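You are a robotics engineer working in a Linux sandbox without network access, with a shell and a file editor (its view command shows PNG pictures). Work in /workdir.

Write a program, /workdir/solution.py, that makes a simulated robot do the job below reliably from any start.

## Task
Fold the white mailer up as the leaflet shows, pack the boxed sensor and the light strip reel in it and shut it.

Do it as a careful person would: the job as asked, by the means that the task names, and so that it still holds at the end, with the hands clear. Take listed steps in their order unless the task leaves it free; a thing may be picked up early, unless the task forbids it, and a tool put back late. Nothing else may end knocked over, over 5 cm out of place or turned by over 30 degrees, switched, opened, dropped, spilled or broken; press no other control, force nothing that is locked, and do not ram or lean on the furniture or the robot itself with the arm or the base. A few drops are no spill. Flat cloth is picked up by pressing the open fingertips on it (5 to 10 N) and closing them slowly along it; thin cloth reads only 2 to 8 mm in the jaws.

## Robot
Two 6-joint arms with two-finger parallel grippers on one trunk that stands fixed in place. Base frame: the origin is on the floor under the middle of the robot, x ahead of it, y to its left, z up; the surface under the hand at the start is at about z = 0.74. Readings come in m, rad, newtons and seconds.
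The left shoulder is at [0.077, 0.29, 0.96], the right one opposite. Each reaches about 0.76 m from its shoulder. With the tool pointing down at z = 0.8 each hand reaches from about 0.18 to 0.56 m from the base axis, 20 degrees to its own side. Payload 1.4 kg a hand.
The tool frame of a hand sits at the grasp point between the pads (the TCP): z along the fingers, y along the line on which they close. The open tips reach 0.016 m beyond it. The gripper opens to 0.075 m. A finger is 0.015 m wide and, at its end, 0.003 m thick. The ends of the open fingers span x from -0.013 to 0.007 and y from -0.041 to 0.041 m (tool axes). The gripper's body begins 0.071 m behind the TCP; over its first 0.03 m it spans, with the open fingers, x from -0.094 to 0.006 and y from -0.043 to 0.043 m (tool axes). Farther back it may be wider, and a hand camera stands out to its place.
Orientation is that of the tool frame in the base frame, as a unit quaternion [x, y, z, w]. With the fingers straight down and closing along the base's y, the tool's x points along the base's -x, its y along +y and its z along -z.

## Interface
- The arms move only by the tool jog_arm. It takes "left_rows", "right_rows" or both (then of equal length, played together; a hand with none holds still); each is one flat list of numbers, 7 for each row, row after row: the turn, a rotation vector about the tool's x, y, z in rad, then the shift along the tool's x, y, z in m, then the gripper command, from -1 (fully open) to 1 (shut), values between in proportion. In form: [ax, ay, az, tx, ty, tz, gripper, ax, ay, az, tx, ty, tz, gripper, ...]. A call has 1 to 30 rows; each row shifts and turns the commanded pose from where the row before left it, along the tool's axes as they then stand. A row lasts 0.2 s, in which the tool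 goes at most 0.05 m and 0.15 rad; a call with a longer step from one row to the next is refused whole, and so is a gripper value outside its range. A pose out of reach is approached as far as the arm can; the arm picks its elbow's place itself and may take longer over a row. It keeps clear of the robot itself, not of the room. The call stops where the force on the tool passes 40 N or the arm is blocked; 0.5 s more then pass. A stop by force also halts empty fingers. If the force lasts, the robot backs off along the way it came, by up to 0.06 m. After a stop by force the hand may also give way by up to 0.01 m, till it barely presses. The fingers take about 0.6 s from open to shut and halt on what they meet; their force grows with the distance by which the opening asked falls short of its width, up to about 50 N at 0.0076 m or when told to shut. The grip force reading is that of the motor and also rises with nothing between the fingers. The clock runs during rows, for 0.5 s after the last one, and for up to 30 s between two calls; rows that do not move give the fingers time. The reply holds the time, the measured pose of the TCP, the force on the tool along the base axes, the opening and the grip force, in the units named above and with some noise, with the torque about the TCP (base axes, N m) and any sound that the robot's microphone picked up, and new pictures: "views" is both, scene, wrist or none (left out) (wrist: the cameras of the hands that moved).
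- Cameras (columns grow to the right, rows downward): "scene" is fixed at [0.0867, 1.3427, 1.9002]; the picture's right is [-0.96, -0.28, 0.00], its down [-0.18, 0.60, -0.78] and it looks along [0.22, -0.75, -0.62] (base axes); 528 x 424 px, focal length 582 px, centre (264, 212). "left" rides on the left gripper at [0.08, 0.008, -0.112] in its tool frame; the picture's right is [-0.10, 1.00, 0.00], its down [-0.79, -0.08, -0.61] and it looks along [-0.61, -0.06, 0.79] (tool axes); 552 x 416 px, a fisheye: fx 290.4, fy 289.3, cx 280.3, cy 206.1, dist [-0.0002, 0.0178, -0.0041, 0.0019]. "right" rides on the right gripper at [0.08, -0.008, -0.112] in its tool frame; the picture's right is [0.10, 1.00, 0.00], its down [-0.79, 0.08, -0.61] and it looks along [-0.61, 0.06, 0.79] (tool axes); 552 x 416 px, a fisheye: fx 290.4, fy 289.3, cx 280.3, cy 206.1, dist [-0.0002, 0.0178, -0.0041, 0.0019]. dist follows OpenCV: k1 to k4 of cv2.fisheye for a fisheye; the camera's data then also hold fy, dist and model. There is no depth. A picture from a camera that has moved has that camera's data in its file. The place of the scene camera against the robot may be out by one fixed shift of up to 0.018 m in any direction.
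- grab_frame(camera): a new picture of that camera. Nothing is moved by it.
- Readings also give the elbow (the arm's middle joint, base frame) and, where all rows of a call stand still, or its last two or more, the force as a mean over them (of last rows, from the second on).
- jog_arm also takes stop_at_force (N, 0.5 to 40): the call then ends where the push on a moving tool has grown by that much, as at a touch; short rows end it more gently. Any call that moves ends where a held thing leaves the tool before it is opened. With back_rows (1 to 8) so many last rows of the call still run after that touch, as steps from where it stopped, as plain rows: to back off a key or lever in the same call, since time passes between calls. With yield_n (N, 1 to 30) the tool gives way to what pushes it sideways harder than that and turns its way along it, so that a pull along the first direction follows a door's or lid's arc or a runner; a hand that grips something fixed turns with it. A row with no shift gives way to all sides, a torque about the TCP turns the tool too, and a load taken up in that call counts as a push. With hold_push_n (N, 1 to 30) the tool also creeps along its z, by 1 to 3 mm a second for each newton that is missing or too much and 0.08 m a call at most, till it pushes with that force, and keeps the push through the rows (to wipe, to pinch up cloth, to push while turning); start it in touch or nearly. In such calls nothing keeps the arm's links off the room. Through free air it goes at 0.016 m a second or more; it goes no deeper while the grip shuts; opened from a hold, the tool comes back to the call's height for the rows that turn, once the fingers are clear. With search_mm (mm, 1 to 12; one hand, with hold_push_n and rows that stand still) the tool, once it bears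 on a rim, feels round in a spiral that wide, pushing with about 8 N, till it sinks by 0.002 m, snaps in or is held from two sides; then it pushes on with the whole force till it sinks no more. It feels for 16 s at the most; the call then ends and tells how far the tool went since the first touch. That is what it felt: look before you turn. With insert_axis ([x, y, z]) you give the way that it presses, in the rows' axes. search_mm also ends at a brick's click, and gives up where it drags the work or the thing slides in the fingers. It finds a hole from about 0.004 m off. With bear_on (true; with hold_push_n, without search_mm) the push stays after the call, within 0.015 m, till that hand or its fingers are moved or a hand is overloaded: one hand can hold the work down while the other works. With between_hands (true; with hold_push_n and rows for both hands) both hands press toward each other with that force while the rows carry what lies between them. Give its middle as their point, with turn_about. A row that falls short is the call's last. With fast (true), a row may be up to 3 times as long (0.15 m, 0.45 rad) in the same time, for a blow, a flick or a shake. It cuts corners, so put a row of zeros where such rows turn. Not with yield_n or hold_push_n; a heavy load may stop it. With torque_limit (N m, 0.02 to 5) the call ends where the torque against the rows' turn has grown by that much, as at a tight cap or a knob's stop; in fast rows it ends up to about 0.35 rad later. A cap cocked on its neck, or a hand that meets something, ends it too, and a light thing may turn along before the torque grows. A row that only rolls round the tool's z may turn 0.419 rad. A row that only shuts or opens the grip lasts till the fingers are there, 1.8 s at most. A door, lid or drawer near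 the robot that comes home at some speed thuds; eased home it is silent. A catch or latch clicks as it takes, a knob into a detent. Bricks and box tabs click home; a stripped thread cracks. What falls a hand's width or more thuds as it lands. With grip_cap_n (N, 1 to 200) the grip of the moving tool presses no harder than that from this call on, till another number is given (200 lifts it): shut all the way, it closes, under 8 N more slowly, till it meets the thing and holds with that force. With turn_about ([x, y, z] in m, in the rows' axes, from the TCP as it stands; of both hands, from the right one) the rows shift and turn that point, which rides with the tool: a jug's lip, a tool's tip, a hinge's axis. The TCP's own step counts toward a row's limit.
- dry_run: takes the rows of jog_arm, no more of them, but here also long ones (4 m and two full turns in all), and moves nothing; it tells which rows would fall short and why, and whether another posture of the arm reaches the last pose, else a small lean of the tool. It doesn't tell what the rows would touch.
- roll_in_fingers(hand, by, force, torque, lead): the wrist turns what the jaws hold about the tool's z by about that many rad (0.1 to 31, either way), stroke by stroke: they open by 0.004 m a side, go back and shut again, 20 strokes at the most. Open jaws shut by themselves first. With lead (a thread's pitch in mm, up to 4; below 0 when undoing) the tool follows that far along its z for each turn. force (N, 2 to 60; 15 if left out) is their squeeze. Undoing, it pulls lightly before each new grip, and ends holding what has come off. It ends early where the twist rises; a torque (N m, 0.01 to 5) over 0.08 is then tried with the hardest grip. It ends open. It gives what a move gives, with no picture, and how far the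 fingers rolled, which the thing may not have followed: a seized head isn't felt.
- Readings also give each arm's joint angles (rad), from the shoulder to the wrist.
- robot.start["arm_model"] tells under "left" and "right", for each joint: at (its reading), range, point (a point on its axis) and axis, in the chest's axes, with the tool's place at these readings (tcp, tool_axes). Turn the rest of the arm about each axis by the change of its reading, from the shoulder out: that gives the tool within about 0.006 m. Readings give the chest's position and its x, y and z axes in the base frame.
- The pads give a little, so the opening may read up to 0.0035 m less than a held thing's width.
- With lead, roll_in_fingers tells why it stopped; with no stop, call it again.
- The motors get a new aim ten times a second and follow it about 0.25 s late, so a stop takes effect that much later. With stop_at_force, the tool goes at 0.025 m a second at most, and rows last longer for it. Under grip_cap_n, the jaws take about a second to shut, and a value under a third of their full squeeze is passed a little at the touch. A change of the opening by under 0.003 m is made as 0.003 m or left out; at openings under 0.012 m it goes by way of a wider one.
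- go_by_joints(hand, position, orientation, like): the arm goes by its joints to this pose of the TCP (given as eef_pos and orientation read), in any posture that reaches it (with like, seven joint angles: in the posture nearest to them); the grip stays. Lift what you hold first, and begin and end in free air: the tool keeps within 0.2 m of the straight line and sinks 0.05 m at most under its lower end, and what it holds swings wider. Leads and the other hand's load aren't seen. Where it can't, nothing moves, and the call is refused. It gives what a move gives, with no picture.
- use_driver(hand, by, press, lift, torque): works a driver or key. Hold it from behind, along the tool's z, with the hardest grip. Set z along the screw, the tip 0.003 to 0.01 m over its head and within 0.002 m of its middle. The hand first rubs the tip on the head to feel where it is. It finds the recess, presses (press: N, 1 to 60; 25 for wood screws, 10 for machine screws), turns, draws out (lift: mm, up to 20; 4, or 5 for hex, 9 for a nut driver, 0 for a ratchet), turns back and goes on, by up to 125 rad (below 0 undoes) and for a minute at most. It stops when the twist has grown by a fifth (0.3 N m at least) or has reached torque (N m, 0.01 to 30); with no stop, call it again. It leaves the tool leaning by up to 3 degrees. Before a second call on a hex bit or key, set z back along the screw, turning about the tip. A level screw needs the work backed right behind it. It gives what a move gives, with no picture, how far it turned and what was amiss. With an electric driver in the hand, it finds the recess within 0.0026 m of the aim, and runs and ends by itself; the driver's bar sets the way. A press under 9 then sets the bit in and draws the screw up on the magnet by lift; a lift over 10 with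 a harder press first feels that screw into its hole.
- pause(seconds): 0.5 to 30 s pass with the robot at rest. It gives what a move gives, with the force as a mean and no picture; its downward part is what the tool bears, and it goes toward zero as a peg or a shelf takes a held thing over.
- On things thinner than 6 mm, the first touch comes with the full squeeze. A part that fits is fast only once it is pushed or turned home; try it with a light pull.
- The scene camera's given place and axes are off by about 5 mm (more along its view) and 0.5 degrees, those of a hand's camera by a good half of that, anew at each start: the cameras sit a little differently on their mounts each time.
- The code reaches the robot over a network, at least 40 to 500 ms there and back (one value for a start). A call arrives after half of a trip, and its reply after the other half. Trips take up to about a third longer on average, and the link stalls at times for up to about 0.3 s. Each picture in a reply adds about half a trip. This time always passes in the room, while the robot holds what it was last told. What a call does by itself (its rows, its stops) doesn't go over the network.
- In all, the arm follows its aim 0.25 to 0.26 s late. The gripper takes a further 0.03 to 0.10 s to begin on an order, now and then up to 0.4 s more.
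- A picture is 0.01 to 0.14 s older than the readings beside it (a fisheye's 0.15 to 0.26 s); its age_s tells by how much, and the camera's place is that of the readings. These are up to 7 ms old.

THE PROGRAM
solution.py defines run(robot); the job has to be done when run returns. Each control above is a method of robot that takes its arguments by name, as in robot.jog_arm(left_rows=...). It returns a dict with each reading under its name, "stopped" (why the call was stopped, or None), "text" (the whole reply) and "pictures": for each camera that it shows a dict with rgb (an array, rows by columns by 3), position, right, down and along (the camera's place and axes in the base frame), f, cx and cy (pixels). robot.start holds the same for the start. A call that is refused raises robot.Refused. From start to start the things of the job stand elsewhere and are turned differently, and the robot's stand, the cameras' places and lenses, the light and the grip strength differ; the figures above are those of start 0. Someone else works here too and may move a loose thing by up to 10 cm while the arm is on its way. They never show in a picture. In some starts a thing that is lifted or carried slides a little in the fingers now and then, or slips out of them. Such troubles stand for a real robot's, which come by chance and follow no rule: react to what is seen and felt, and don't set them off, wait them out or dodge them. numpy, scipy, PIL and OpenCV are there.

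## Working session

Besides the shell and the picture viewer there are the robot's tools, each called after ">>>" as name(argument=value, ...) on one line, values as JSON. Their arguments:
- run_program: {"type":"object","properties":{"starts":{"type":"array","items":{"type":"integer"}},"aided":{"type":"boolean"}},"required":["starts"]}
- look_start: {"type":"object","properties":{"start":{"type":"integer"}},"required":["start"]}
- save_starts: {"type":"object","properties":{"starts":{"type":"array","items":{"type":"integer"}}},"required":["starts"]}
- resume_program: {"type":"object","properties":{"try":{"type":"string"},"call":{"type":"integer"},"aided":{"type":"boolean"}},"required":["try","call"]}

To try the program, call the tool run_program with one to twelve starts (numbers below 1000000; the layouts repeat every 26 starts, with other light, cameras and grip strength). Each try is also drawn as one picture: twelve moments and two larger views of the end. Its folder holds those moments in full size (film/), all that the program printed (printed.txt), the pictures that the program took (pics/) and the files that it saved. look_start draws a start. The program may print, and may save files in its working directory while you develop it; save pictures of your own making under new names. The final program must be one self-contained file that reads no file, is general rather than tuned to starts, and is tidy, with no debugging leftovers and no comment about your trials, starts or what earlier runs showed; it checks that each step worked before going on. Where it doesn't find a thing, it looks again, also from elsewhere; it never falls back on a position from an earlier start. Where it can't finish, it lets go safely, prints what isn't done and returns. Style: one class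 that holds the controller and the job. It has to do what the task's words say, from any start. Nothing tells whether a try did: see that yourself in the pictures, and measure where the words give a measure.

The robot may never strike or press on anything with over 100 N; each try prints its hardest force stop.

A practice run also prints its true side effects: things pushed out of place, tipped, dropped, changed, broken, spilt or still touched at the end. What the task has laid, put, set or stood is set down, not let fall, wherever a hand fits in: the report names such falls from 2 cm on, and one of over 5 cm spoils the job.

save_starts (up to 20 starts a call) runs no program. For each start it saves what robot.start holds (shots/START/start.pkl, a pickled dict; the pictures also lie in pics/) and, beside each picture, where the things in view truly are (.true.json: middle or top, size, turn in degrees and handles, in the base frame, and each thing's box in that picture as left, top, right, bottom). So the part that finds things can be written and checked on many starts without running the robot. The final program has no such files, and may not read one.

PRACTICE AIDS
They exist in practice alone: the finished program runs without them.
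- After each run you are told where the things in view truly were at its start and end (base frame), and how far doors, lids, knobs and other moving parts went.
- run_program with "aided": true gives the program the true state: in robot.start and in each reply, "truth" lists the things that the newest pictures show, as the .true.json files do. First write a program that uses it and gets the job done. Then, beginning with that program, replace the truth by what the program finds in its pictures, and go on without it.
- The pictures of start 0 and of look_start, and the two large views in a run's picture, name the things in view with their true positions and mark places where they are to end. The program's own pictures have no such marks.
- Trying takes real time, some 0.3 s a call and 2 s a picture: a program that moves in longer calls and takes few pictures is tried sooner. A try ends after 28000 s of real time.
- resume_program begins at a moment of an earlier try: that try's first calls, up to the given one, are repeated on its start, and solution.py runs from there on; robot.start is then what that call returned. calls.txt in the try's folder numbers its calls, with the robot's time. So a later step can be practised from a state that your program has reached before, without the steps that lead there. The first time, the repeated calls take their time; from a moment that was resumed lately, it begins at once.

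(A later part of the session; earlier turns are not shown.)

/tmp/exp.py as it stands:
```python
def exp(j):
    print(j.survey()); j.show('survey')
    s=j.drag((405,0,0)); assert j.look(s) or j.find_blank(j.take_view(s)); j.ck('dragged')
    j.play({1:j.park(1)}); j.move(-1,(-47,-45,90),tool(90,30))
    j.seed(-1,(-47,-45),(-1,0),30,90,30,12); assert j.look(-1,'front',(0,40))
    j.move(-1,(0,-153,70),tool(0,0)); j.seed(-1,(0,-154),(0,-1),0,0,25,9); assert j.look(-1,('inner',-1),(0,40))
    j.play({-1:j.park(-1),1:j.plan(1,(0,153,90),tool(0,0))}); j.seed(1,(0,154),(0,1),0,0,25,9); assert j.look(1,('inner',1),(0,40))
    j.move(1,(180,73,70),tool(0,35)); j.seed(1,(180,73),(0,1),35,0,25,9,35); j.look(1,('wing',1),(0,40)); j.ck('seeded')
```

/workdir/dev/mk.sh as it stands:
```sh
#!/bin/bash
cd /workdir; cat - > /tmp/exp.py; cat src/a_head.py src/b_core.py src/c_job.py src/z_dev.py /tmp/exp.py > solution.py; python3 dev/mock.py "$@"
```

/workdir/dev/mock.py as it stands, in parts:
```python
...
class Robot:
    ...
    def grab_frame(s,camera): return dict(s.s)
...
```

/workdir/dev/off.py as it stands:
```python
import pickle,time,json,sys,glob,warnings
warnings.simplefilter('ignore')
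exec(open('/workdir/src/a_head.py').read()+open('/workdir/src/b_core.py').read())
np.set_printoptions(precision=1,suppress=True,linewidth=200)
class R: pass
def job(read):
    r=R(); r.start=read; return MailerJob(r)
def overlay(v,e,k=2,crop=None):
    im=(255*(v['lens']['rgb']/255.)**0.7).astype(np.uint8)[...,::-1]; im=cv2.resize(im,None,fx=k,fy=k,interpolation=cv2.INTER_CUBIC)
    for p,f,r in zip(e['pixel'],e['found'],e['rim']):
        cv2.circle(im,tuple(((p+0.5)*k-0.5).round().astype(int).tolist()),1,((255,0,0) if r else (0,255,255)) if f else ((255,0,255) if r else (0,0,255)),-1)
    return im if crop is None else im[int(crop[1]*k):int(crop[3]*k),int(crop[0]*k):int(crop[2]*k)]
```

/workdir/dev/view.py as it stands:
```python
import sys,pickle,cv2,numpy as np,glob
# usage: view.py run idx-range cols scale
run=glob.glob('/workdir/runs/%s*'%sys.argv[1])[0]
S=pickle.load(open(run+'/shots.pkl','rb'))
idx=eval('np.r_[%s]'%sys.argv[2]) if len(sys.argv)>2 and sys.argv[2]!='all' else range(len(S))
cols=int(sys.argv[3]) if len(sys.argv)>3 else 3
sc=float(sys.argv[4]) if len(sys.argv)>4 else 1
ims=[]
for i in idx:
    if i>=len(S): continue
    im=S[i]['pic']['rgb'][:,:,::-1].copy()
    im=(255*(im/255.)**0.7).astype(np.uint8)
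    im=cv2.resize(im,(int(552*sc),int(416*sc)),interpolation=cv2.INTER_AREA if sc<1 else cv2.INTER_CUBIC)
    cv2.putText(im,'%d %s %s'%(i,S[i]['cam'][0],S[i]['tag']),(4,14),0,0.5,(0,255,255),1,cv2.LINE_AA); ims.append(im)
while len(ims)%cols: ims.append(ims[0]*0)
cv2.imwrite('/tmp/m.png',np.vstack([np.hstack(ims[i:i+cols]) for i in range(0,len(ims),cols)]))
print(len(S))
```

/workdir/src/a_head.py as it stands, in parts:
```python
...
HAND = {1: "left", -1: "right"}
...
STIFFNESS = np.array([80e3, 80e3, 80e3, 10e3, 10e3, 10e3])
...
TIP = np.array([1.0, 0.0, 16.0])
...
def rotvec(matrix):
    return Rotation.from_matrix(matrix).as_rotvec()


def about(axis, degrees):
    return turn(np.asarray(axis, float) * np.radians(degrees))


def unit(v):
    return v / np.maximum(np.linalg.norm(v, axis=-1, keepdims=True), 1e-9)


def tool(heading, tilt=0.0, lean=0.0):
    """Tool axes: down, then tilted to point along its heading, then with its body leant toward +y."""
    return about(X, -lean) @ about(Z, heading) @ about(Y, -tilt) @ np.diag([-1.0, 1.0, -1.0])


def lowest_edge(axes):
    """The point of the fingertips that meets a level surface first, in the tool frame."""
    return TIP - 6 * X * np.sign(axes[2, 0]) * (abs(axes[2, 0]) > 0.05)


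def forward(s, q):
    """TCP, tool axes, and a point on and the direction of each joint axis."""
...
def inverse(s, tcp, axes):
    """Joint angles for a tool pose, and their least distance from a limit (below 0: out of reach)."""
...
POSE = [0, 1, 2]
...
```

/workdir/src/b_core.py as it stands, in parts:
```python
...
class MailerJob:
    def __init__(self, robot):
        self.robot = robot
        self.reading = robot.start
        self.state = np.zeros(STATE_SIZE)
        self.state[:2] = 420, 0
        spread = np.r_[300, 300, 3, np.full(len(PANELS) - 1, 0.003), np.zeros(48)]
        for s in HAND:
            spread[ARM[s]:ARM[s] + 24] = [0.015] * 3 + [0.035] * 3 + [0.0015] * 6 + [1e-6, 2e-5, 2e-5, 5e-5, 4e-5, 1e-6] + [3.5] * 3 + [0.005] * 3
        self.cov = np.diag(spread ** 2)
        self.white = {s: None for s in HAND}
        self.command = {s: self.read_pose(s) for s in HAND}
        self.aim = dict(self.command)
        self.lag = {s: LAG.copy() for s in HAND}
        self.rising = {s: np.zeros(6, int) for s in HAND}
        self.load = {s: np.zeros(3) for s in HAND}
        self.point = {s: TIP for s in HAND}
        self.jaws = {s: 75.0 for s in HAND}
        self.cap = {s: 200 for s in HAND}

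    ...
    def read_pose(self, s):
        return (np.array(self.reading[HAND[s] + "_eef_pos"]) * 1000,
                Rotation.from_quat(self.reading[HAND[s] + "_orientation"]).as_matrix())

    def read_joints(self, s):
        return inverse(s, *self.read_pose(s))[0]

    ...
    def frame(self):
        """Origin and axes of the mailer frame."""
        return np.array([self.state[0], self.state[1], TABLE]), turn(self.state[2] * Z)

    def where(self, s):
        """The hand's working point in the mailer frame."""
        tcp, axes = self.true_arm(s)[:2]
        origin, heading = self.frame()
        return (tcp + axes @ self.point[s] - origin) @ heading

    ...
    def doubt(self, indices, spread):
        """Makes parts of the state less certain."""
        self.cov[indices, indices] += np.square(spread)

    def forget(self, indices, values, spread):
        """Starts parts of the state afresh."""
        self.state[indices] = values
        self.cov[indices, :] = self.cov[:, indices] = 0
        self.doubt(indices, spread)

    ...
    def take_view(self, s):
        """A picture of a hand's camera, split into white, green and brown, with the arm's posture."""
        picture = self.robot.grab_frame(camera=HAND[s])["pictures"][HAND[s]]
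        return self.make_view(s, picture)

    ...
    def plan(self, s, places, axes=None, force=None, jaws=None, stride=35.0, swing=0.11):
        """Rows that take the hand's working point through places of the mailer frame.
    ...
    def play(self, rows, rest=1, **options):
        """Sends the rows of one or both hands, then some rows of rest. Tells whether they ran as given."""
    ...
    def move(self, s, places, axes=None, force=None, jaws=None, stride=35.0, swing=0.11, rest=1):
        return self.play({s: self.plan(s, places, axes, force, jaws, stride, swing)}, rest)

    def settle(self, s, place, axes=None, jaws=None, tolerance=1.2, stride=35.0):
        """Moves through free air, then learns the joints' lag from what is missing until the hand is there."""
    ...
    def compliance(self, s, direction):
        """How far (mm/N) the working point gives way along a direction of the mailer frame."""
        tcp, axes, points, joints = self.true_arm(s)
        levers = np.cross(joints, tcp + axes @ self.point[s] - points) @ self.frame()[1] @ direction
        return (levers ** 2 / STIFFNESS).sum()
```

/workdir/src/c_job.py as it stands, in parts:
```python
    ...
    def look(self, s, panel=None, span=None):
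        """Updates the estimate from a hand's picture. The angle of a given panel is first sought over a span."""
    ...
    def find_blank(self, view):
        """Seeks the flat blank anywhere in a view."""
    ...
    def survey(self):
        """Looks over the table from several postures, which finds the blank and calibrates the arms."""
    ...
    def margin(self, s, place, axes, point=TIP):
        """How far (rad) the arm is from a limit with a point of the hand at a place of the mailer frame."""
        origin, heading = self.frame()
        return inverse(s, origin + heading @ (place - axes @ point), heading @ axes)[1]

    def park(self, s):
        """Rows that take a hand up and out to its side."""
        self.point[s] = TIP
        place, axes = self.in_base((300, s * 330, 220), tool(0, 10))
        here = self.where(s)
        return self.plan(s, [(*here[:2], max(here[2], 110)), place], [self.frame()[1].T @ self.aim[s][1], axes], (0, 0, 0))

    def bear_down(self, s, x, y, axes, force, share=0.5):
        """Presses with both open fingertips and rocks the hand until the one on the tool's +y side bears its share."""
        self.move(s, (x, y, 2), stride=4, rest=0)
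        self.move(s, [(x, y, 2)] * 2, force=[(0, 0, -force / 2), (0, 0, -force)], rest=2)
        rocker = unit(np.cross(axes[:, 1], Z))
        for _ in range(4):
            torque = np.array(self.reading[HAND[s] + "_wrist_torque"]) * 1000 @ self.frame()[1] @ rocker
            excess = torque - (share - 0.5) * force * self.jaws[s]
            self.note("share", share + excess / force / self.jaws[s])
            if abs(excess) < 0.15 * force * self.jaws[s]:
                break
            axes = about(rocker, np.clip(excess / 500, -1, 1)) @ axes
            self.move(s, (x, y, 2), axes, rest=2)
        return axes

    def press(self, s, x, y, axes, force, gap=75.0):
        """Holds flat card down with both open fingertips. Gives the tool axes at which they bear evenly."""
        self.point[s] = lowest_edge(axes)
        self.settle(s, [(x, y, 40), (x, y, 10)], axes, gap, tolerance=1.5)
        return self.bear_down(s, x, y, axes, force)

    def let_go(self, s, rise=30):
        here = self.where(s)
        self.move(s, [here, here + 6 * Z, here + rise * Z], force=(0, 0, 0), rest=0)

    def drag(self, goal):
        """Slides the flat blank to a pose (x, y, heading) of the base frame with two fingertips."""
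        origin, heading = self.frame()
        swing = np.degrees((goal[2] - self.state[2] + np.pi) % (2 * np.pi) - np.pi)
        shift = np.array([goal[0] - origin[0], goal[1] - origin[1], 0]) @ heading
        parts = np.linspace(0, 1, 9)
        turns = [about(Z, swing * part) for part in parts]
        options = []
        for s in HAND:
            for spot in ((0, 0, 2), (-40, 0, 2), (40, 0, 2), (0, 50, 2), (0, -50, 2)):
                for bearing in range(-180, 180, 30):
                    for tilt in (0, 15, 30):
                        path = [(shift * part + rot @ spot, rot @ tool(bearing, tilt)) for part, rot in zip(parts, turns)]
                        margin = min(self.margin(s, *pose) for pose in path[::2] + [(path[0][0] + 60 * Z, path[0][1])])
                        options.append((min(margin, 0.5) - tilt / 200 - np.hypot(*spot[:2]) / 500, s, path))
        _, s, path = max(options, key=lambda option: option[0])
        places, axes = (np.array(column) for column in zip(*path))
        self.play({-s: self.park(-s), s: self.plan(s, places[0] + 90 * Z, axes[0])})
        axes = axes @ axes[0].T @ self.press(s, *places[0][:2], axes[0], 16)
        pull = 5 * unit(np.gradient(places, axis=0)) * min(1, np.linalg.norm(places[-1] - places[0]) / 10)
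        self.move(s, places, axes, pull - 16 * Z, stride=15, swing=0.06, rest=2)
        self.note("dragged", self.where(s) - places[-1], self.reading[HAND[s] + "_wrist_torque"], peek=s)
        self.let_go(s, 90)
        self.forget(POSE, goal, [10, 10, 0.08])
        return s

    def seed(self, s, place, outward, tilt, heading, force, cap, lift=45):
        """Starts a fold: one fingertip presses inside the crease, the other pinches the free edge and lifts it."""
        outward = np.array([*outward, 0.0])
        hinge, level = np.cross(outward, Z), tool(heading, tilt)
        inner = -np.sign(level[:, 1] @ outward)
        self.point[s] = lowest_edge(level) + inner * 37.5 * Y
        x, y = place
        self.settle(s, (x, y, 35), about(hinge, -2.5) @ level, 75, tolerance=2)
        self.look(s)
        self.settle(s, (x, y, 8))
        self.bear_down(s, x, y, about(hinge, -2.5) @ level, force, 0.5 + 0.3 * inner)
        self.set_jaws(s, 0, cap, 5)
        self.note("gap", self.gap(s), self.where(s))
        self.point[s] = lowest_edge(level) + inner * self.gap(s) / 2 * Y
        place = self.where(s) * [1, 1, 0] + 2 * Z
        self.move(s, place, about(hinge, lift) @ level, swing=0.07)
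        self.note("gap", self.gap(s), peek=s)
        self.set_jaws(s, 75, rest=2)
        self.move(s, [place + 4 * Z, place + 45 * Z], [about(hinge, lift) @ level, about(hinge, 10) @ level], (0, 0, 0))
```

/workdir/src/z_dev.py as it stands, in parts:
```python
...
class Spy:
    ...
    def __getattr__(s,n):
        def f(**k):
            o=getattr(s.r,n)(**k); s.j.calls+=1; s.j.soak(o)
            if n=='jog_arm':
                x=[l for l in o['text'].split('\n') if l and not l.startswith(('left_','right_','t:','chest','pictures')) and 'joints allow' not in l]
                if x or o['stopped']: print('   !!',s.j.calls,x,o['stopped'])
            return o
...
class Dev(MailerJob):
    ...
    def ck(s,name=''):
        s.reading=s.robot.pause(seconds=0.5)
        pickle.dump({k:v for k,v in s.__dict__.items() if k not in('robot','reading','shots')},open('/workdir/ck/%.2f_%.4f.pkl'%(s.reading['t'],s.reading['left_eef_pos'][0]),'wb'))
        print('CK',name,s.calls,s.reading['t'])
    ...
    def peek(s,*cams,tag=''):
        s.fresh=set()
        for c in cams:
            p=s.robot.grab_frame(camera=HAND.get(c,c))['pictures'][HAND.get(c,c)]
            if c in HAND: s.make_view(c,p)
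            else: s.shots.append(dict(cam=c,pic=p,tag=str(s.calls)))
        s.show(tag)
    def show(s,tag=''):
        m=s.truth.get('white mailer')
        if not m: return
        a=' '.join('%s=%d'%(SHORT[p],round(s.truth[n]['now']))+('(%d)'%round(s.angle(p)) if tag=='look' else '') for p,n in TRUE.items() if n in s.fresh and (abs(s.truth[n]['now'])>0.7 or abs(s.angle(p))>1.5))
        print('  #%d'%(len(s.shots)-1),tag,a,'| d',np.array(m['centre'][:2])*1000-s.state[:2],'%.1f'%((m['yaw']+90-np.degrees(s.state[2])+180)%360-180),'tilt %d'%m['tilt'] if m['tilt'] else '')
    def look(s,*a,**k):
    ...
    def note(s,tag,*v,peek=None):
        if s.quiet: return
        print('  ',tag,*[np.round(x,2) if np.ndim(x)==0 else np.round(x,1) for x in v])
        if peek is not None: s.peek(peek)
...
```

>>> run_program(starts=[11], aided=true)

```text
start 11: the program crashed; ended at 67 s after 47 calls; force stops 0; side effects: none; picture: runs/029_start11/film.png
truly, at the start (base frame, m): white mailer middle [0.413, 0.002, 0.741], turned -74.0 degrees; boxed sensor middle [0.352, 0.436, 0.749], turned -175.0 degrees; white mailer inside top [0.417, 0.003, 0.743], turned -74.0 degrees; light strip reel middle [0.461, -0.386, 0.748], turned -156.0 degrees; white mailer right front ear middle [0.36, -0.132, 0.741], turned to -0.0 degrees (shut 90.0, open 0.0); white mailer right outer wall middle [0.447, -0.118, 0.741], turned to -0.0 degrees (shut 90.0, open 0.0); white mailer right wall top middle [0.456, -0.152, 0.741], turned to 0.0 degrees (shut 90.0, open 0.0); white mailer right inner wall middle [0.465, -0.185, 0.741], turned to 0.0 degrees (shut 90.0, open 0.0); white mailer left inner wall middle [0.361, 0.189, 0.741], turned to 0.0 degrees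 (shut 90.0, open 0.0); white mailer left wall top middle [0.37, 0.156, 0.741], turned to 0.0 degrees (shut 90.0, open 0.0); white mailer front wall middle [0.329, -0.021, 0.741], turned to 0.0 degrees (shut 90.0, open 0.0); white mailer left outer wall middle [0.379, 0.123, 0.741], turned to -0.0 degrees (shut 90.0, open 0.0); white mailer left front ear middle [0.299, 0.09, 0.741], turned to -0.0 degrees (shut 90.0, open 0.0); white mailer left back ear middle [0.466, 0.136, 0.741], turned to 0.0 degrees (shut 90.0, open 0.0); white mailer right back ear middle [0.527, -0.085, 0.741], turned to 0.0 degrees (shut 90.0, open 0.0); white mailer back wall middle [0.498, 0.026, 0.741], turned to -0.0 degrees (shut 90.0, open 0.0)
truly, at the end (base frame, m): white mailer middle [0.42, 0.001, 0.742], turned -73.0 degrees; boxed sensor middle [0.352, 0.436, 0.749], turned -175.0 degrees; white mailer inside top [0.424, 0.002, 0.743], turned -73.0 degrees; light strip reel middle [0.461, -0.386, 0.748], turned -156.0 degrees; white mailer front wall middle [0.336, -0.024, 0.742], turned to -0.0 degrees (shut 90.0, open 0.0); white mailer right front ear middle [0.37, -0.134, 0.742], turned to 0.2 degrees (shut 90.0, open 0.0); white mailer right outer wall middle [0.456, -0.119, 0.742], turned to 0.0 degrees (shut 90.0, open 0.0); white mailer right wall top middle [0.466, -0.153, 0.742], turned to -0.0 degrees (shut 90.0, open 0.0); white mailer left front ear middle [0.305, 0.086, 0.742], turned to 0.1 degrees (shut 90.0, open 0.0); white mailer right inner wall middle [0.476, -0.185, 0.742], turned to -0.0 degrees (shut 90.0, open 0.0); white mailer back wall middle [0.505, 0.026, 0.742], turned to -0.0 degrees (shut 90.0, open 0.0); white mailer left outer wall middle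 [0.385, 0.121, 0.742], turned to -0.0 degrees (shut 90.0, open 0.0); white mailer right back ear middle [0.536, -0.085, 0.742], turned to 0.0 degrees (shut 90.0, open 0.0); white mailer left wall top middle [0.375, 0.154, 0.742], turned to 0.0 degrees (shut 90.0, open 0.0); white mailer left back ear middle [0.471, 0.136, 0.742], turned to 0.0 degrees (shut 90.0, open 0.0); white mailer left inner wall middle [0.365, 0.187, 0.742], turned to 0.0 degrees (shut 90.0, open 0.0)
truly, parts that move: white mailer right front ear turns from 90 (shut) to 0 (open) degrees: -0 at the start, -0 to 0.2 on the way, 0.2 at the end; white mailer right outer wall turns from 90 (shut) to 0 (open) degrees: -0 at the start, -0 to -0 on the way, 0 at the end; white mailer right wall top turns from 90 (shut) to 0 (open) degrees: 0 at the start, 0 to 0 on the way, -0 at the end; white mailer right inner wall turns from 90 (shut) to 0 (open) degrees: 0 at the start, 0 to 0 on the way, -0 at the end; white mailer left inner wall turns from 90 (shut) to 0 (open) degrees: 0 at the start, 0 to 0 on the way, 0 at the end; white mailer left wall top turns from 90 (shut) to 0 (open) degrees: 0 at the start, 0 to 0 on the way, 0 at the end; white mailer front wall turns from 90 (shut) to 0 (open) degrees: 0 at the start, 0 to 0 on the way, -0 at the end; white mailer left outer wall turns from 90 (shut) to 0 (open) degrees: -0 at the start, -0 to 0.1 on the way, -0 at the end
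True
  #7 survey  | d [-0.4 -3.7] 0.1 
   share 0.99
   share 0.02
   share 0.94
   share 0.02
   dragged [ 2.7  1.4 -2.7] [ 0.5  0.2 -0.1]
  #8   | d [-2.4 -5.7] -0.9 
  #9 LOOKFAIL  | d [6. 0.] 15.0 
CK dragged 29 34.8
  #11 look  | d [ 2.2 -6.5] -0.5 
   share 0.74
   !! 41 ['stops so far: 1', 'stopped in row 3 (right hand): the arm was blocked (hand on something outside); the commanded pose is now the measured one'] stopped in row 3 (right hand): the arm was blocked (hand on something outside); the commanded pose is now the measured one
   share 0.35
   !! 42 ['stops so far: 1'] None
   gap 0.0 [-53.7 -48.4   1.8]
   !! 43 ['stops so far: 1'] None
   gap 0.0
  #12   | d [13.2 -4.5] 0.5 
   !! 45 ['stops so far: 1'] None
   !! 46 ['stops so far: 1'] None
  #13 LOOKFAIL  | d [11.2 -5.5] 1.5 
Traceback (most recent call last):
  File "solution.py", line 776, in run
    try: exp(j)
         ~~~^^^
  File "solution.py", line 782, in exp
    j.seed(-1,(-47,-45),(-1,0),30,90,30,12); assert j.look(-1,'front',(0,40))
                                                    ~~~~~~^^^^^^^^^^^^^^^^^^^
AssertionError
```

```bash
cd /workdir; cat > /tmp/a.py <<'E'
exec(open('/workdir/dev/off.py').read())
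def dev(s,p,R,pt,N):
    p=np.array(p,float); q=inverse(s,p-R@pt,R)[0]; t,_,P,A=forward(s,q); g=np.cross(A,p-P)@[0,0,-N]/STIFFNESS; t1,R1=forward(s,q+g)[:2]
    print(N,'dq',g*1000,'tcp %.0f'%np.linalg.norm(t1-t),'rot %.2f'%np.linalg.norm(rotvec(R.T@R1)))
dev(-1,(372,-45,742),tool(107,30),np.array([7,37.5,16]),30)
dev(1,(405,154,742),tool(0,0),np.array([1,-37.5,16]),25)
dev(1,(585,73,742),tool(0,35),np.array([7,-37.5,16]),25)
import re
for f in sorted(glob.glob('runs/0*/log.pkl')):
    try: L=pickle.load(open(f,'rb')); best=(0,0,0)
    except: continue
    for x in L:
        try: r,cmd=x
        except: break
        if 'blocked' in r['text']: print(f,'blocked')
        for h in ('left','right'):
            d=np.linalg.norm(cmd[h][0]-r[h+'_eef_pos'])*1000; a=np.linalg.norm(rotvec(cmd[h][1].T@Rotation.from_quat(r[h+'_orientation']).as_matrix()))
            if d>best[0]: best=(d,a*100,np.linalg.norm(r[h+'_force']))
    if best[0]>60: print(f,np.array(best))
E
python3 /tmp/a.py; sed -n 38,43p runs/029_start11/calls.txt | cut -c1-250
```

```text
30 dq [  0.  142.2  71.7 -42.1 162.9 -56.2] tcp 94 rot 0.23
25 dq [  0.  109.8  52.6 -83.3 120.5   0. ] tcp 58 rot 0.14
25 dq [  0.  172.5 103.9 281.5  22.8 -53.8] tcp 189 rot 0.57
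runs/008_start11/log.pkl [63.5 11.   0.9]
runs/009_start0/log.pkl [83.8 21.3 17.6]
runs/013_start0/log.pkl [71.5 18.1 15.5]
runs/014_start0/log.pkl [73.9 19.5 13.1]
runs/015_start0/log.pkl [74.  19.5 15. ]
runs/016_start0/log.pkl [219.4   2.7   1. ]
runs/017_start0/log.pkl [62.6 16.  14.2]
runs/023_start0/log.pkl [99.9 27.  20.2]
runs/024_start0/log.pkl [99.9 27.  19.8]
runs/025_start0/log.pkl [110.5  31.1  21.5]
runs/026_start0/log.pkl [110.6  31.1  21.1]
38 49.7 s jog_arm
39 50.6 s jog_arm
40 52.4 s jog_arm
41 54.1 s jog_arm
42 60.1 s jog_arm
43 63.3 s jog_arm
```

```bash
cd /workdir; python3 - <<'E'
s=open('src/c_job.py').read()
a=s.index('    def drag('); b=s.index('    def seed(')
s=s[:a]+'''    def drag(self, goal):
        """Slides the flat blank toward a pose (x, y, heading) of the base frame, with a fingertip of each hand on it."""
        origin, heading = self.frame()
        swing = np.degrees((goal[2] - self.state[2] + np.pi) % (2 * np.pi) - np.pi)
        share = min(1.0, 50 / max(abs(swing), 1))
        shift = np.array([goal[0] - origin[0], goal[1] - origin[1], 0]) @ heading
        parts = np.linspace(0, share, 9)
        spots = [(x, s * y, 2) for s in HAND for x, y in ((0, 125), (0, 190), (-88, 60), (-88, 112), (88, 60), (88, 112), (170, 50))]
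        paths = [np.array([shift * part + about(Z, swing * part) @ spot for part in parts]) for spot in spots]
        axes = {s: heading.T @ tool(-s * 10, 15, s * 10) for s in HAND}
        ease = {}
        for s in HAND:
            for i, path in enumerate(paths):
                reach = min(self.margin(s, place, axes[s]) for place in [*path[::4], path[0] + 70 * Z, path[-1] + 70 * Z])
                ease[s, i] = min(reach, 0.4, ((origin + path @ heading.T)[:, 0].min() - self.table_edge - 10) / 50)

        def merit(pair):
            apart = ((paths[pair[0]] - paths[pair[1]]) @ heading[1]).min()
            return min(ease[1, pair[0]], ease[-1, pair[1]], (apart - 150) / 250)

        pair = max(((i, k) for i in range(len(spots)) for k in range(len(spots))), key=merit)
        path = {1: paths[pair[0]], -1: paths[pair[1]]}
        self.note("drag", merit(pair), spots[pair[0]], spots[pair[1]])
        self.point = {s: TIP for s in HAND}
        self.play({s: self.plan(s, [path[s][0] + 70 * Z, path[s][0] + 10 * Z], axes[s], jaws=0) for s in HAND})
        self.play({s: self.plan(s, [path[s][0]] * 2, force=[0 * Z, -9 * Z], stride=5) for s in HAND})
        travel = max(np.linalg.norm(np.diff(path[s], axis=0), axis=1).sum() for s in HAND)
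        for s in HAND:
            ticks = np.linspace(0, 8, int(travel / 14) + 2)
            path[s] = np.array([np.interp(ticks, range(9), column) for column in path[s].T]).T
        self.play({s: self.plan(s, path[s], force=2.7 * unit(np.gradient(path[s], axis=0)) - 9 * Z) for s in HAND}, rest=2)
        self.play({s: self.plan(s, [path[s][-1], path[s][-1] + 70 * Z], force=(0, 0, 0)) for s in HAND}, rest=2)
        self.forget(POSE, [*(origin + heading @ shift * share)[:2], self.state[2] + np.radians(swing) * share], [10, 10, 0.08])

'''+s[b:]
open('src/c_job.py','w').write(s)
s=open('src/b_core.py').read()
s=s.replace("        self.white = {s: None for s in HAND}\n","        self.white = {s: None for s in HAND}\n        self.table_edge = 280.0\n")
open('src/b_core.py','w').write(s)
s=open('src/z_dev.py').read()
s=s.replace("'chest','pictures')","'chest','pictures','stops so')").replace("print('   !!',s.j.calls,x,o['stopped'])","print('   !!',s.j.calls,str(x)[:90])")
s=s.replace("    try: exp(j)\n","    try: exp(j)\n    except AssertionError: print('ASSERT')\n")
open('src/z_dev.py','w').write(s)
E
dev/mk.sh 11 <<'E'
def exp(j):
    print(j.survey()); j.show('survey')
    j.drag((405,0,0)); assert j.look(1) or j.find_blank(j.take_view(1)); j.look(-1); j.ck('dragged')
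    j.play({1:j.park(1)}); j.quiet=True; s=-1
    for x,y,R in ((0,0,tool(0,0)),(0,-40,tool(90,30))):
        j.press(s,x,y,R,15)
        for N in (20,24,28,32,36):
            ok=j.move(s,(x,y,2),force=(0,0,-N),rest=0); c=j.command[s]; ok=ok and j.move(s,[(x,y,2.1),(x,y,2)],rest=6)
            p,Q=j.read_pose(s); print(N,ok,'d %.0f rot %.2f'%(np.linalg.norm(c[0]-p),np.linalg.norm(rotvec(Q.T@c[1]))),(inverse(s,*c)[0]-j.read_joints(s))*1000,j.reading['right_force'],j.where(s))
            if not ok: break
        j.let_go(s)
E
```

```text
mock t=61
```

>>> run_program(starts=[11], aided=true)

```text
start 11: the program ran to its end; ended at 78 s after 55 calls; force stops 0; side effects: none; picture: runs/030_start11/film.png
truly, at the start (base frame, m): white mailer middle [0.413, 0.002, 0.741], turned -74.0 degrees; boxed sensor middle [0.352, 0.436, 0.749], turned -175.0 degrees; white mailer inside top [0.417, 0.003, 0.743], turned -74.0 degrees; light strip reel middle [0.461, -0.386, 0.748], turned -156.0 degrees; white mailer right front ear middle [0.36, -0.132, 0.741], turned to -0.0 degrees (shut 90.0, open 0.0); white mailer right outer wall middle [0.447, -0.118, 0.741], turned to -0.0 degrees (shut 90.0, open 0.0); white mailer right wall top middle [0.456, -0.152, 0.741], turned to 0.0 degrees (shut 90.0, open 0.0); white mailer right inner wall middle [0.465, -0.185, 0.741], turned to 0.0 degrees (shut 90.0, open 0.0); white mailer left inner wall middle [0.361, 0.189, 0.741], turned to 0.0 degrees (shut 90.0, open 0.0); white mailer left wall top middle [0.37, 0.156, 0.741], turned to 0.0 degrees (shut 90.0, open 0.0); white mailer front wall middle [0.329, -0.021, 0.741], turned to 0.0 degrees (shut 90.0, open 0.0); white mailer left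 outer wall middle [0.379, 0.123, 0.741], turned to -0.0 degrees (shut 90.0, open 0.0); white mailer left front ear middle [0.299, 0.09, 0.741], turned to -0.0 degrees (shut 90.0, open 0.0); white mailer left back ear middle [0.466, 0.136, 0.741], turned to 0.0 degrees (shut 90.0, open 0.0); white mailer right back ear middle [0.527, -0.085, 0.741], turned to 0.0 degrees (shut 90.0, open 0.0); white mailer back wall middle [0.498, 0.026, 0.741], turned to -0.0 degrees (shut 90.0, open 0.0)
truly, at the end (base frame, m): white mailer middle [0.407, -0.003, 0.742], turned -81.0 degrees; boxed sensor middle [0.352, 0.436, 0.749], turned -175.0 degrees; white mailer inside top [0.411, -0.002, 0.743], turned -81.0 degrees; light strip reel middle [0.461, -0.386, 0.748], turned -156.0 degrees; white mailer right outer wall middle [0.428, -0.126, 0.742], turned to 0.0 degrees (shut 90.0, open 0.0); white mailer front wall middle [0.321, -0.017, 0.742], turned to 0.0 degrees (shut 90.0, open 0.0); white mailer right front ear middle [0.34, -0.13, 0.742], turned to 0.0 degrees (shut 90.0, open 0.0); white mailer back wall middle [0.494, 0.012, 0.741], turned to -0.0 degrees (shut 90.0, open 0.0); white mailer right wall top middle [0.433, -0.16, 0.742], turned to -0.0 degrees (shut 90.0, open 0.0); white mailer right back ear middle [0.511, -0.102, 0.742], turned to 0.0 degrees (shut 90.0, open 0.0); white mailer right inner wall middle [0.439, -0.194, 0.742], turned to 0.0 degrees (shut 90.0, open 0.0); white mailer left outer wall middle [0.387, 0.121, 0.741], turned to -0.0 degrees (shut 90.0, open 0.0); white mailer left front ear middle [0.303, 0.097, 0.742], turned to 0.0 degrees (shut 90.0, open 0.0); white mailer lid middle [0.579, 0.026, 0.741], turned to 0.0 degrees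 (shut 90.0, open 0.0); white mailer left back ear middle [0.474, 0.125, 0.742], turned to 0.0 degrees (shut 90.0, open 0.0); white mailer right lid wing middle [0.597, -0.078, 0.742], turned to 0.0 degrees (shut 90.0, open 0.0)
truly, parts that move: white mailer right front ear turns from 90 (shut) to 0 (open) degrees: -0 at the start, -0 to -0 on the way, 0 at the end; white mailer right outer wall turns from 90 (shut) to 0 (open) degrees: -0 at the start, -0 to -0 on the way, 0 at the end; white mailer right wall top turns from 90 (shut) to 0 (open) degrees: 0 at the start, 0 to 0 on the way, -0 at the end; white mailer right inner wall turns from 90 (shut) to 0 (open) degrees: 0 at the start, 0 to 0 on the way, 0 at the end; white mailer left inner wall turns from 90 (shut) to 0 (open) degrees: 0 at the start, 0 to 0 on the way, -0 at the end; white mailer left wall top turns from 90 (shut) to 0 (open) degrees: 0 at the start, 0 to 0.1 on the way, 0.1 at the end; white mailer front wall turns from 90 (shut) to 0 (open) degrees: 0 at the start, 0 to 0 on the way, 0 at the end; white mailer left outer wall turns from 90 (shut) to 0 (open) degrees: -0 at the start, -0 to -0 on the way, -0 at the end
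True
  #7 survey  | d [-0.5 -3.7] 0.1 
   drag 0.4 [  0 125   2] [   0 -190    2]
  #8 look  | d [-0.7 -3.8] -0.9 
  #9 look  | d [-0.4 -5.4] -0.9 
CK dragged 19 22.0
20 True d 74 rot 0.10 [   1.5  123.5   62.1 -100.7   45.1   13.4] [-2.9, -2.6, 23.3] [-1.7 -0.1  1.5]
24 True d 85 rot 0.11 [   2.   145.    66.  -117.    53.7   11.9] [0.8, 0.3, 26.2] [-3.6 -1.3  0.1]
28 True d 97 rot 0.12 [   2.   165.1   74.7 -132.3   61.7   11.9] [1.6, 0.8, 30.7] [-4.2 -1.8 -1. ]
32 True d 106 rot 0.13 [   0.8  179.1   83.2 -147.    68.5   12.8] [1.7, 1.8, 32.7] [-6.1 -2.6 -4.9]
36 True d 119 rot 0.15 [  -0.1  201.    91.5 -160.8   77.2   11.8] [-0.7, -0.7, 37.0] [-6.4 -2.2 -5.4]
20 True d 73 rot 0.21 [ 3.5 82.8 59.2 52.4 90.2 -0.1] [3.2, 0.6, 16.2] [ -2.1 -44.2  -0.2]
24 True d 86 rot 0.25 [  2.9 104.1  63.5  65.2 104.4  -3.2] [2.8, 2.0, 20.1] [ -4.9 -45.5  -1.8]
28 True d 101 rot 0.30 [  2.7 123.   76.3  75.6 120.3  -5.4] [4.2, 0.9, 22.7] [ -5.5 -45.8  -2.6]
32 True d 116 rot 0.34 [  3.5 144.6  85.2  88.4 136.6  -5.5] [4.7, 1.9, 27.4] [ -6.2 -46.7  -3. ]
36 True d 128 rot 0.38 [  2.9 155.3  96.8 101.  152.4  -4.9] [3.0, 1.5, 29.2] [ -8.4 -47.5  -7.2]
```

```bash
cd /workdir; python3 - <<'E'
import pickle,numpy as np
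S=pickle.load(open('runs/030_start11/shots.pkl','rb'))
for s in S[7:]: print(s['cam'],s['state'][:2],np.degrees(s['state'][2]),s['truth']['white mailer']['centre'],s['truth']['white mailer']['yaw']+90)
s=open('src/z_dev.py').read()
s=s.replace("""'| d',np.array""","""'| %.0f %.0f %.1f d'%(*s.state[:2],np.degrees(s.state[2])),np.array""")
open('src/z_dev.py','w').write(s)
E
python3 dev/view.py 030 8:10 2 0.6
```

```text
right [420.   0.] 0.0 [0.413, 0.002, 0.741] 16.0
left [4.0500000e+02 8.8817842e-16] -9.54166404439055e-15 [0.407, -0.003, 0.742] 9.0
right [407.72724554   0.83659644] 9.929237597927001 [0.407, -0.003, 0.742] 9.0
10
```

View /tmp/m.png

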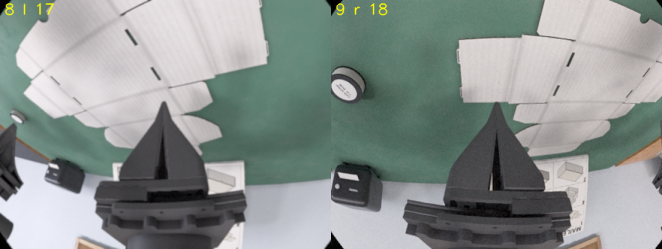

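```bash
cd /workdir; python3 - <<'E'
s=open('src/c_job.py').read()
s=s.replace('''        self.play({s: self.plan(s, path[s], force=2.7 * unit(np.gradient(path[s], axis=0)) - 9 * Z) for s in HAND}, rest=2)
''','''        self.play({s: self.plan(s, path[s], force=3.0 * unit(np.gradient(path[s], axis=0)) - 7 * Z) for s in HAND}, rest=2)
        for _ in range(3):
            missing = {s: (path[s][-1] - self.where(s)) * [1, 1, 0] for s in HAND}
            self.note("missing", missing[1], missing[-1], self.load[1], self.load[-1], peek="scene")
            if max(np.linalg.norm(m) for m in missing.values()) < 4:
                break
            more = {s: missing[s] * 0.8 / self.compliance(s, unit(missing[s])) for s in HAND}
            self.play({s: self.plan(s, path[s][-1], force=self.load[s] @ heading + more[s]) for s in HAND}, rest=2)
''').replace("force=[0 * Z, -9 * Z]","force=[0 * Z, -7 * Z]")
open('src/c_job.py','w').write(s)
E
dev/mk.sh ck22.0 <<'E'
def exp(j):
    j.drag((405,0,0)); assert j.look(1) or j.find_blank(j.take_view(1)); j.look(-1); j.ck('dragged')
    j.play({1:j.park(1)}); j.move(-1,(-47,-45,90),tool(90,30))
    j.seed(-1,(-47,-45),(-1,0),30,90,30,12); assert j.look(-1,'front',(0,40))
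    j.move(-1,(0,-153,70),tool(0,0)); j.seed(-1,(0,-154),(0,-1),0,0,25,9); assert j.look(-1,('inner',-1),(0,40))
E
```

```text
mock t=56
```

>>> resume_program(try="030_start11", call=19, aided=true)

```text
start 11: the program ran to its end; ended at 67 s after 32 calls; force stops 0; side effects: none; picture: runs/031_start11/film.png
truly, at the start (base frame, m): white mailer middle [0.413, 0.002, 0.741], turned -74.0 degrees; boxed sensor middle [0.352, 0.436, 0.749], turned -175.0 degrees; white mailer inside top [0.417, 0.003, 0.743], turned -74.0 degrees; light strip reel middle [0.461, -0.386, 0.748], turned -156.0 degrees; white mailer right front ear middle [0.36, -0.132, 0.741], turned to -0.0 degrees (shut 90.0, open 0.0); white mailer right outer wall middle [0.447, -0.118, 0.741], turned to -0.0 degrees (shut 90.0, open 0.0); white mailer right wall top middle [0.456, -0.152, 0.741], turned to 0.0 degrees (shut 90.0, open 0.0); white mailer right inner wall middle [0.465, -0.185, 0.741], turned to 0.0 degrees (shut 90.0, open 0.0); white mailer left inner wall middle [0.361, 0.189, 0.741], turned to 0.0 degrees (shut 90.0, open 0.0); white mailer left wall top middle [0.37, 0.156, 0.741], turned to 0.0 degrees (shut 90.0, open 0.0); white mailer front wall middle [0.329, -0.021, 0.741], turned to 0.0 degrees (shut 90.0, open 0.0); white mailer left outer wall middle [0.379, 0.123, 0.741], turned to -0.0 degrees (shut 90.0, open 0.0); white mailer left front ear middle [0.299, 0.09, 0.741], turned to -0.0 degrees (shut 90.0, open 0.0); white mailer left back ear middle [0.466, 0.136, 0.741], turned to 0.0 degrees (shut 90.0, open 0.0); white mailer right back ear middle [0.527, -0.085, 0.741], turned to 0.0 degrees (shut 90.0, open 0.0); white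 mailer back wall middle [0.498, 0.026, 0.741], turned to -0.0 degrees (shut 90.0, open 0.0)
truly, at the end (base frame, m): white mailer middle [0.428, -0.005, 0.742], turned -85.0 degrees; boxed sensor middle [0.352, 0.436, 0.749], turned -175.0 degrees; white mailer inside top [0.432, -0.005, 0.743], turned -85.0 degrees; light strip reel middle [0.461, -0.386, 0.748], turned -156.0 degrees; white mailer front wall middle [0.341, -0.013, 0.742], turned to 0.0 degrees (shut 90.0, open 0.0); white mailer right front ear middle [0.352, -0.127, 0.742], turned to 0.0 degrees (shut 90.0, open 0.0); white mailer right outer wall middle [0.439, -0.13, 0.742], turned to 0.0 degrees (shut 90.0, open 0.0); white mailer right wall top middle [0.442, -0.164, 0.742], turned to -0.1 degrees (shut 90.0, open 0.0); white mailer left front ear middle [0.332, 0.102, 0.742], turned to 0.0 degrees (shut 90.0, open 0.0); white mailer right inner wall middle [0.445, -0.199, 0.742], turned to 0.1 degrees (shut 90.0, open 0.0); white mailer back wall middle [0.516, 0.003, 0.742], turned to -0.0 degrees (shut 90.0, open 0.0); white mailer left outer wall middle [0.417, 0.119, 0.742], turned to -0.0 degrees (shut 90.0, open 0.0); white mailer right back ear middle [0.525, -0.112, 0.742], turned to 0.0 degrees (shut 90.0, open 0.0); white mailer left wall top middle [0.414, 0.154, 0.742], turned to 0.1 degrees (shut 90.0, open 0.0); white mailer left back ear middle [0.504, 0.117, 0.742], turned to 0.0 degrees (shut 90.0, open 0.0); white mailer left inner wall middle [0.411, 0.188, 0.742], turned to -0.0 degrees (shut 90.0, open 0.0)
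truly, parts that move: white mailer right front ear turns from 90 (shut) to 0 (open) degrees: -0 at the start, -0 to -0 on the way, 0 at the end; white mailer right outer wall turns from 90 (shut) to 0 (open) degrees: -0 at the start, -0 to -0 on the way, 0 at the end; white mailer right wall top turns from 90 (shut) to 0 (open) degrees: 0 at the start, -0.1 to 0 on the way, -0.1 at the end; white mailer right inner wall turns from 90 (shut) to 0 (open) degrees: 0 at the start, 0 to 0.1 on the way, 0.1 at the end; white mailer left inner wall turns from 90 (shut) to 0 (open) degrees: 0 at the start, 0 to 0 on the way, -0 at the end; white mailer left wall top turns from 90 (shut) to 0 (open) degrees: 0 at the start, 0 to 0.1 on the way, 0.1 at the end; white mailer front wall turns from 90 (shut) to 0 (open) degrees: 0 at the start, 0 to 0 on the way, 0 at the end; white mailer left outer wall turns from 90 (shut) to 0 (open) degrees: -0 at the start, -0 to -0 on the way, -0 at the end
   drag 0.4 [  0 125   2] [   0 -190    2]
   missing [ 7.9 -3.  -0. ] [2.9 0.8 0. ] [ 3.  -0.3 -7. ] [-3.  -0.3 -7. ]
  #0   | 407 2 9.9 d [-1.4 -8.4] -4.9 
   missing [ 7.7 -2.7 -0. ] [2.7 0.8 0. ] [ 3.7 -0.4 -7. ] [-2.8 -0.2 -7. ]
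  #1   | 407 2 9.9 d [-1.4 -8.4] -4.9 
   missing [ 7.4 -2.2 -0. ] [2.4 0.8 0. ] [ 4.4 -0.5 -7. ] [-2.5 -0.1 -7. ]
  #2   | 407 2 9.9 d [-1.4 -8.4] -4.9 
  #3 look  | 408 -3 4.6 d [ 1.  -3.5] -0.6 
  #4 look  | 409 -1 4.5 d [ 0.4 -4.9] -0.5 
CK dragged 32 34.0
  #5 look  | 409 -1 4.6 d [ 0.1 -5.2] -0.6 
   share 0.4
   !! 44 ['stopped in row 3 (right hand): the arm was blocked (hand on something outside); the comm
   share 0.35
   share 0.31
   gap 0.0 [-52.4 -42.5   3.3]
   gap 0.0
  #6   | 409 -1 4.6 d [18.1 -3.2] 0.4 
  #7 LOOKFAIL  | 409 -1 4.6 d [19.1 -4.2] 0.4 
ASSERT
```

```bash
cd /workdir; python3 - <<'E'
s=open('src/c_job.py').read()
s=s.replace("force=[(0, 0, -force / 2), (0, 0, -force)], rest=2)\n        rocker","force=[(0, 0, -force / 2), (0, 0, -force)], rest=1)\n        rocker")
s=s.replace("""            axes = about(rocker, np.clip(excess / 500, -1, 1)) @ axes
            self.move(s, (x, y, 2), axes, rest=2)""","""            axes = about(rocker, np.clip(excess / 1000, -0.8, 0.8)) @ axes
            self.move(s, (x, y, 2), axes, rest=0)""")
open('src/c_job.py','w').write(s)
E
dev/mk.sh ck34 <<'E'
def exp(j):
    j.play({1:j.park(1)}); s=-1
    def slide(a,b,R,N,gap):
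        j.point[s]=lowest_edge(R)+(Y*gap/2); a=np.array([*a,2.]); b=np.array([*b,2.]); d=unit(b-a)
        j.settle(s,[a+30*Z,a+8*Z],R,gap); j.move(s,a,stride=4,rest=0); j.move(s,a,force=-N*Z); j.peek('scene'); c0=np.array(j.truth['white mailer']['centre'])*1000; p0=j.where(s)
        for part in (0.33,0.66,1):
            j.move(s,a+(b-a)*part,force=-N*Z+0.4*N*d,stride=6,rest=0); j.robot.grab_frame(camera='scene'); p=j.where(s); F=np.array(j.reading['right_force'])@j.frame()[1]
            print('   finger %.1f card %.1f'%((p-p0)@d,(np.array(j.truth['white mailer']['centre'])*1000-c0)@j.frame()[1]@d),'pull %.1f'%(0.4*N+(a+(b-a)*part-p)@d/j.compliance(s,d)),F)
        j.let_go(s,60); j.doubt(POSE,[15,15,0.1]); j.look(s) or j.find_blank(j.take_view(s))
    slide((0,0),(0,30),tool(0,0),15,0)
    slide((0,0),(0,-30),tool(0,0,-12),15,60)
    slide((0,0),(-30,0),tool(0,15),6,0)
E
```

```text
mock t=31
```

>>> resume_program(try="031_start11", call=32, aided=true)

```text
start 11: the program ran to its end; ended at 77 s after 49 calls; force stops 0; side effects: none; picture: runs/032_start11/film.png
truly, at the start (base frame, m): white mailer middle [0.413, 0.002, 0.741], turned -74.0 degrees; boxed sensor middle [0.352, 0.436, 0.749], turned -175.0 degrees; white mailer inside top [0.417, 0.003, 0.743], turned -74.0 degrees; light strip reel middle [0.461, -0.386, 0.748], turned -156.0 degrees; white mailer right front ear middle [0.36, -0.132, 0.741], turned to -0.0 degrees (shut 90.0, open 0.0); white mailer right outer wall middle [0.447, -0.118, 0.741], turned to -0.0 degrees (shut 90.0, open 0.0); white mailer right wall top middle [0.456, -0.152, 0.741], turned to 0.0 degrees (shut 90.0, open 0.0); white mailer right inner wall middle [0.465, -0.185, 0.741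], turned to 0.0 degrees (shut 90.0, open 0.0); white mailer left inner wall middle [0.361, 0.189, 0.741], turned to 0.0 degrees (shut 90.0, open 0.0); white mailer left wall top middle [0.37, 0.156, 0.741], turned to 0.0 degrees (shut 90.0, open 0.0); white mailer front wall middle [0.329, -0.021, 0.741], turned to 0.0 degrees (shut 90.0, open 0.0); white mailer left outer wall middle [0.379, 0.123, 0.741], turned to -0.0 degrees (shut 90.0, open 0.0); white mailer left front ear middle [0.299, 0.09, 0.741], turned to -0.0 degrees (shut 90.0, open 0.0); white mailer left back ear middle [0.466, 0.136, 0.741], turned to 0.0 degrees (shut 90.0, open 0.0); white mailer right back ear middle [0.527, -0.085, 0.741], turned to 0.0 degrees (shut 90.0, open 0.0); white mailer back wall middle [0.498, 0.026, 0.741], turned to -0.0 degrees (shut 90.0, open 0.0)
truly, at the end (base frame, m): white mailer middle [0.394, -0.006, 0.742], turned -86.0 degrees; boxed sensor middle [0.352, 0.436, 0.749], turned -175.0 degrees; white mailer inside top [0.398, -0.006, 0.743], turned -86.0 degrees; light strip reel middle [0.461, -0.386, 0.748], turned -156.0 degrees; white mailer front wall middle [0.306, -0.013, 0.742], turned to 0.0 degrees (shut 90.0, open 0.0); white mailer back wall middle [0.482, 0.0, 0.742], turned to -0.0 degrees (shut 90.0, open 0.0); white mailer left outer wall middle [0.384, 0.118, 0.742], turned to 0.0 degrees (shut 90.0, open 0.0); white mailer left front ear middle [0.299, 0.101, 0.742], turned to 0.0 degrees (shut 90.0, open 0.0); white mailer right outer wall middle [0.403, -0.131, 0.742], turned to 0.0 degrees (shut 90.0, open 0.0); white mailer left back ear middle [0.471, 0.115, 0.742], turned to 0.0 degrees (shut 90.0, open 0.0); white mailer left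 wall top middle [0.381, 0.153, 0.742], turned to 0.1 degrees (shut 90.0, open 0.0); white mailer right front ear middle [0.316, -0.128, 0.742], turned to 0.0 degrees (shut 90.0, open 0.0); white mailer right back ear middle [0.489, -0.114, 0.742], turned to 0.0 degrees (shut 90.0, open 0.0); white mailer right wall top middle [0.406, -0.166, 0.742], turned to -0.1 degrees (shut 90.0, open 0.0); white mailer left inner wall middle [0.379, 0.187, 0.742], turned to -0.0 degrees (shut 90.0, open 0.0); white mailer lid middle [0.568, 0.007, 0.742], turned to 0.0 degrees (shut 90.0, open 0.0)
truly, parts that move: white mailer right front ear turns from 90 (shut) to 0 (open) degrees: -0 at the start, -0 to -0 on the way, 0 at the end; white mailer right outer wall turns from 90 (shut) to 0 (open) degrees: -0 at the start, -0 to -0 on the way, 0 at the end; white mailer right wall top turns from 90 (shut) to 0 (open) degrees: 0 at the start, -0.1 to 0 on the way, -0.1 at the end; white mailer right inner wall turns from 90 (shut) to 0 (open) degrees: 0 at the start, 0 to 0.1 on the way, 0.1 at the end; white mailer left inner wall turns from 90 (shut) to 0 (open) degrees: 0 at the start, 0 to 0 on the way, -0 at the end; white mailer left wall top turns from 90 (shut) to 0 (open) degrees: 0 at the start, 0 to 0.1 on the way, 0.1 at the end; white mailer front wall turns from 90 (shut) to 0 (open) degrees: 0 at the start, 0 to 0 on the way, 0 at the end; white mailer left outer wall turns from 90 (shut) to 0 (open) degrees: -0 at the start, -0 to -0 on the way, 0 at the end
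  #0   | 409 -1 4.5 d [ 0.4 -4.9] -0.5 
   finger 5.4 card 0.0 pull 6.8 [-3.5 -8.4 15.4]
   finger 10.1 card 4.0 pull 7.6 [-2.4 -8.7 17.7]
   finger 17.4 card 10.9 pull 8.0 [-4.1 -8.6 12.5]
  #1 LOOKFAIL  | 409 -1 4.5 d [1.4 7.1] -0.5 
  #3   | 404 13 4.0 d [ 5.6 -5.8] -0.0 
   finger 4.8 card 0.0 pull 5.3 [ 0.3  8.2 21.1]
   finger 5.6 card 0.0 pull 6.9 [ 0.2  9.3 19.6]
   finger 11.7 card 6.1 pull 7.6 [ 0.1  9.2 19.4]
  #4 LOOKFAIL  | 404 13 4.0 d [  7.6 -15.8] -0.0 
  #6   | 404 13 4.0 d [  7.6 -15.8] -0.0 
   finger 7.3 card 5.1 pull 2.7 [4.6 1.1 4.4]
   finger 16.1 card 11.1 pull 2.9 [4.8 1.3 4.2]
   finger 25.9 card 18.2 pull 2.9 [3.9 1.5 5.5]
  #7 LOOKFAIL  | 404 13 4.0 d [-10.4 -18.8] -0.0
```

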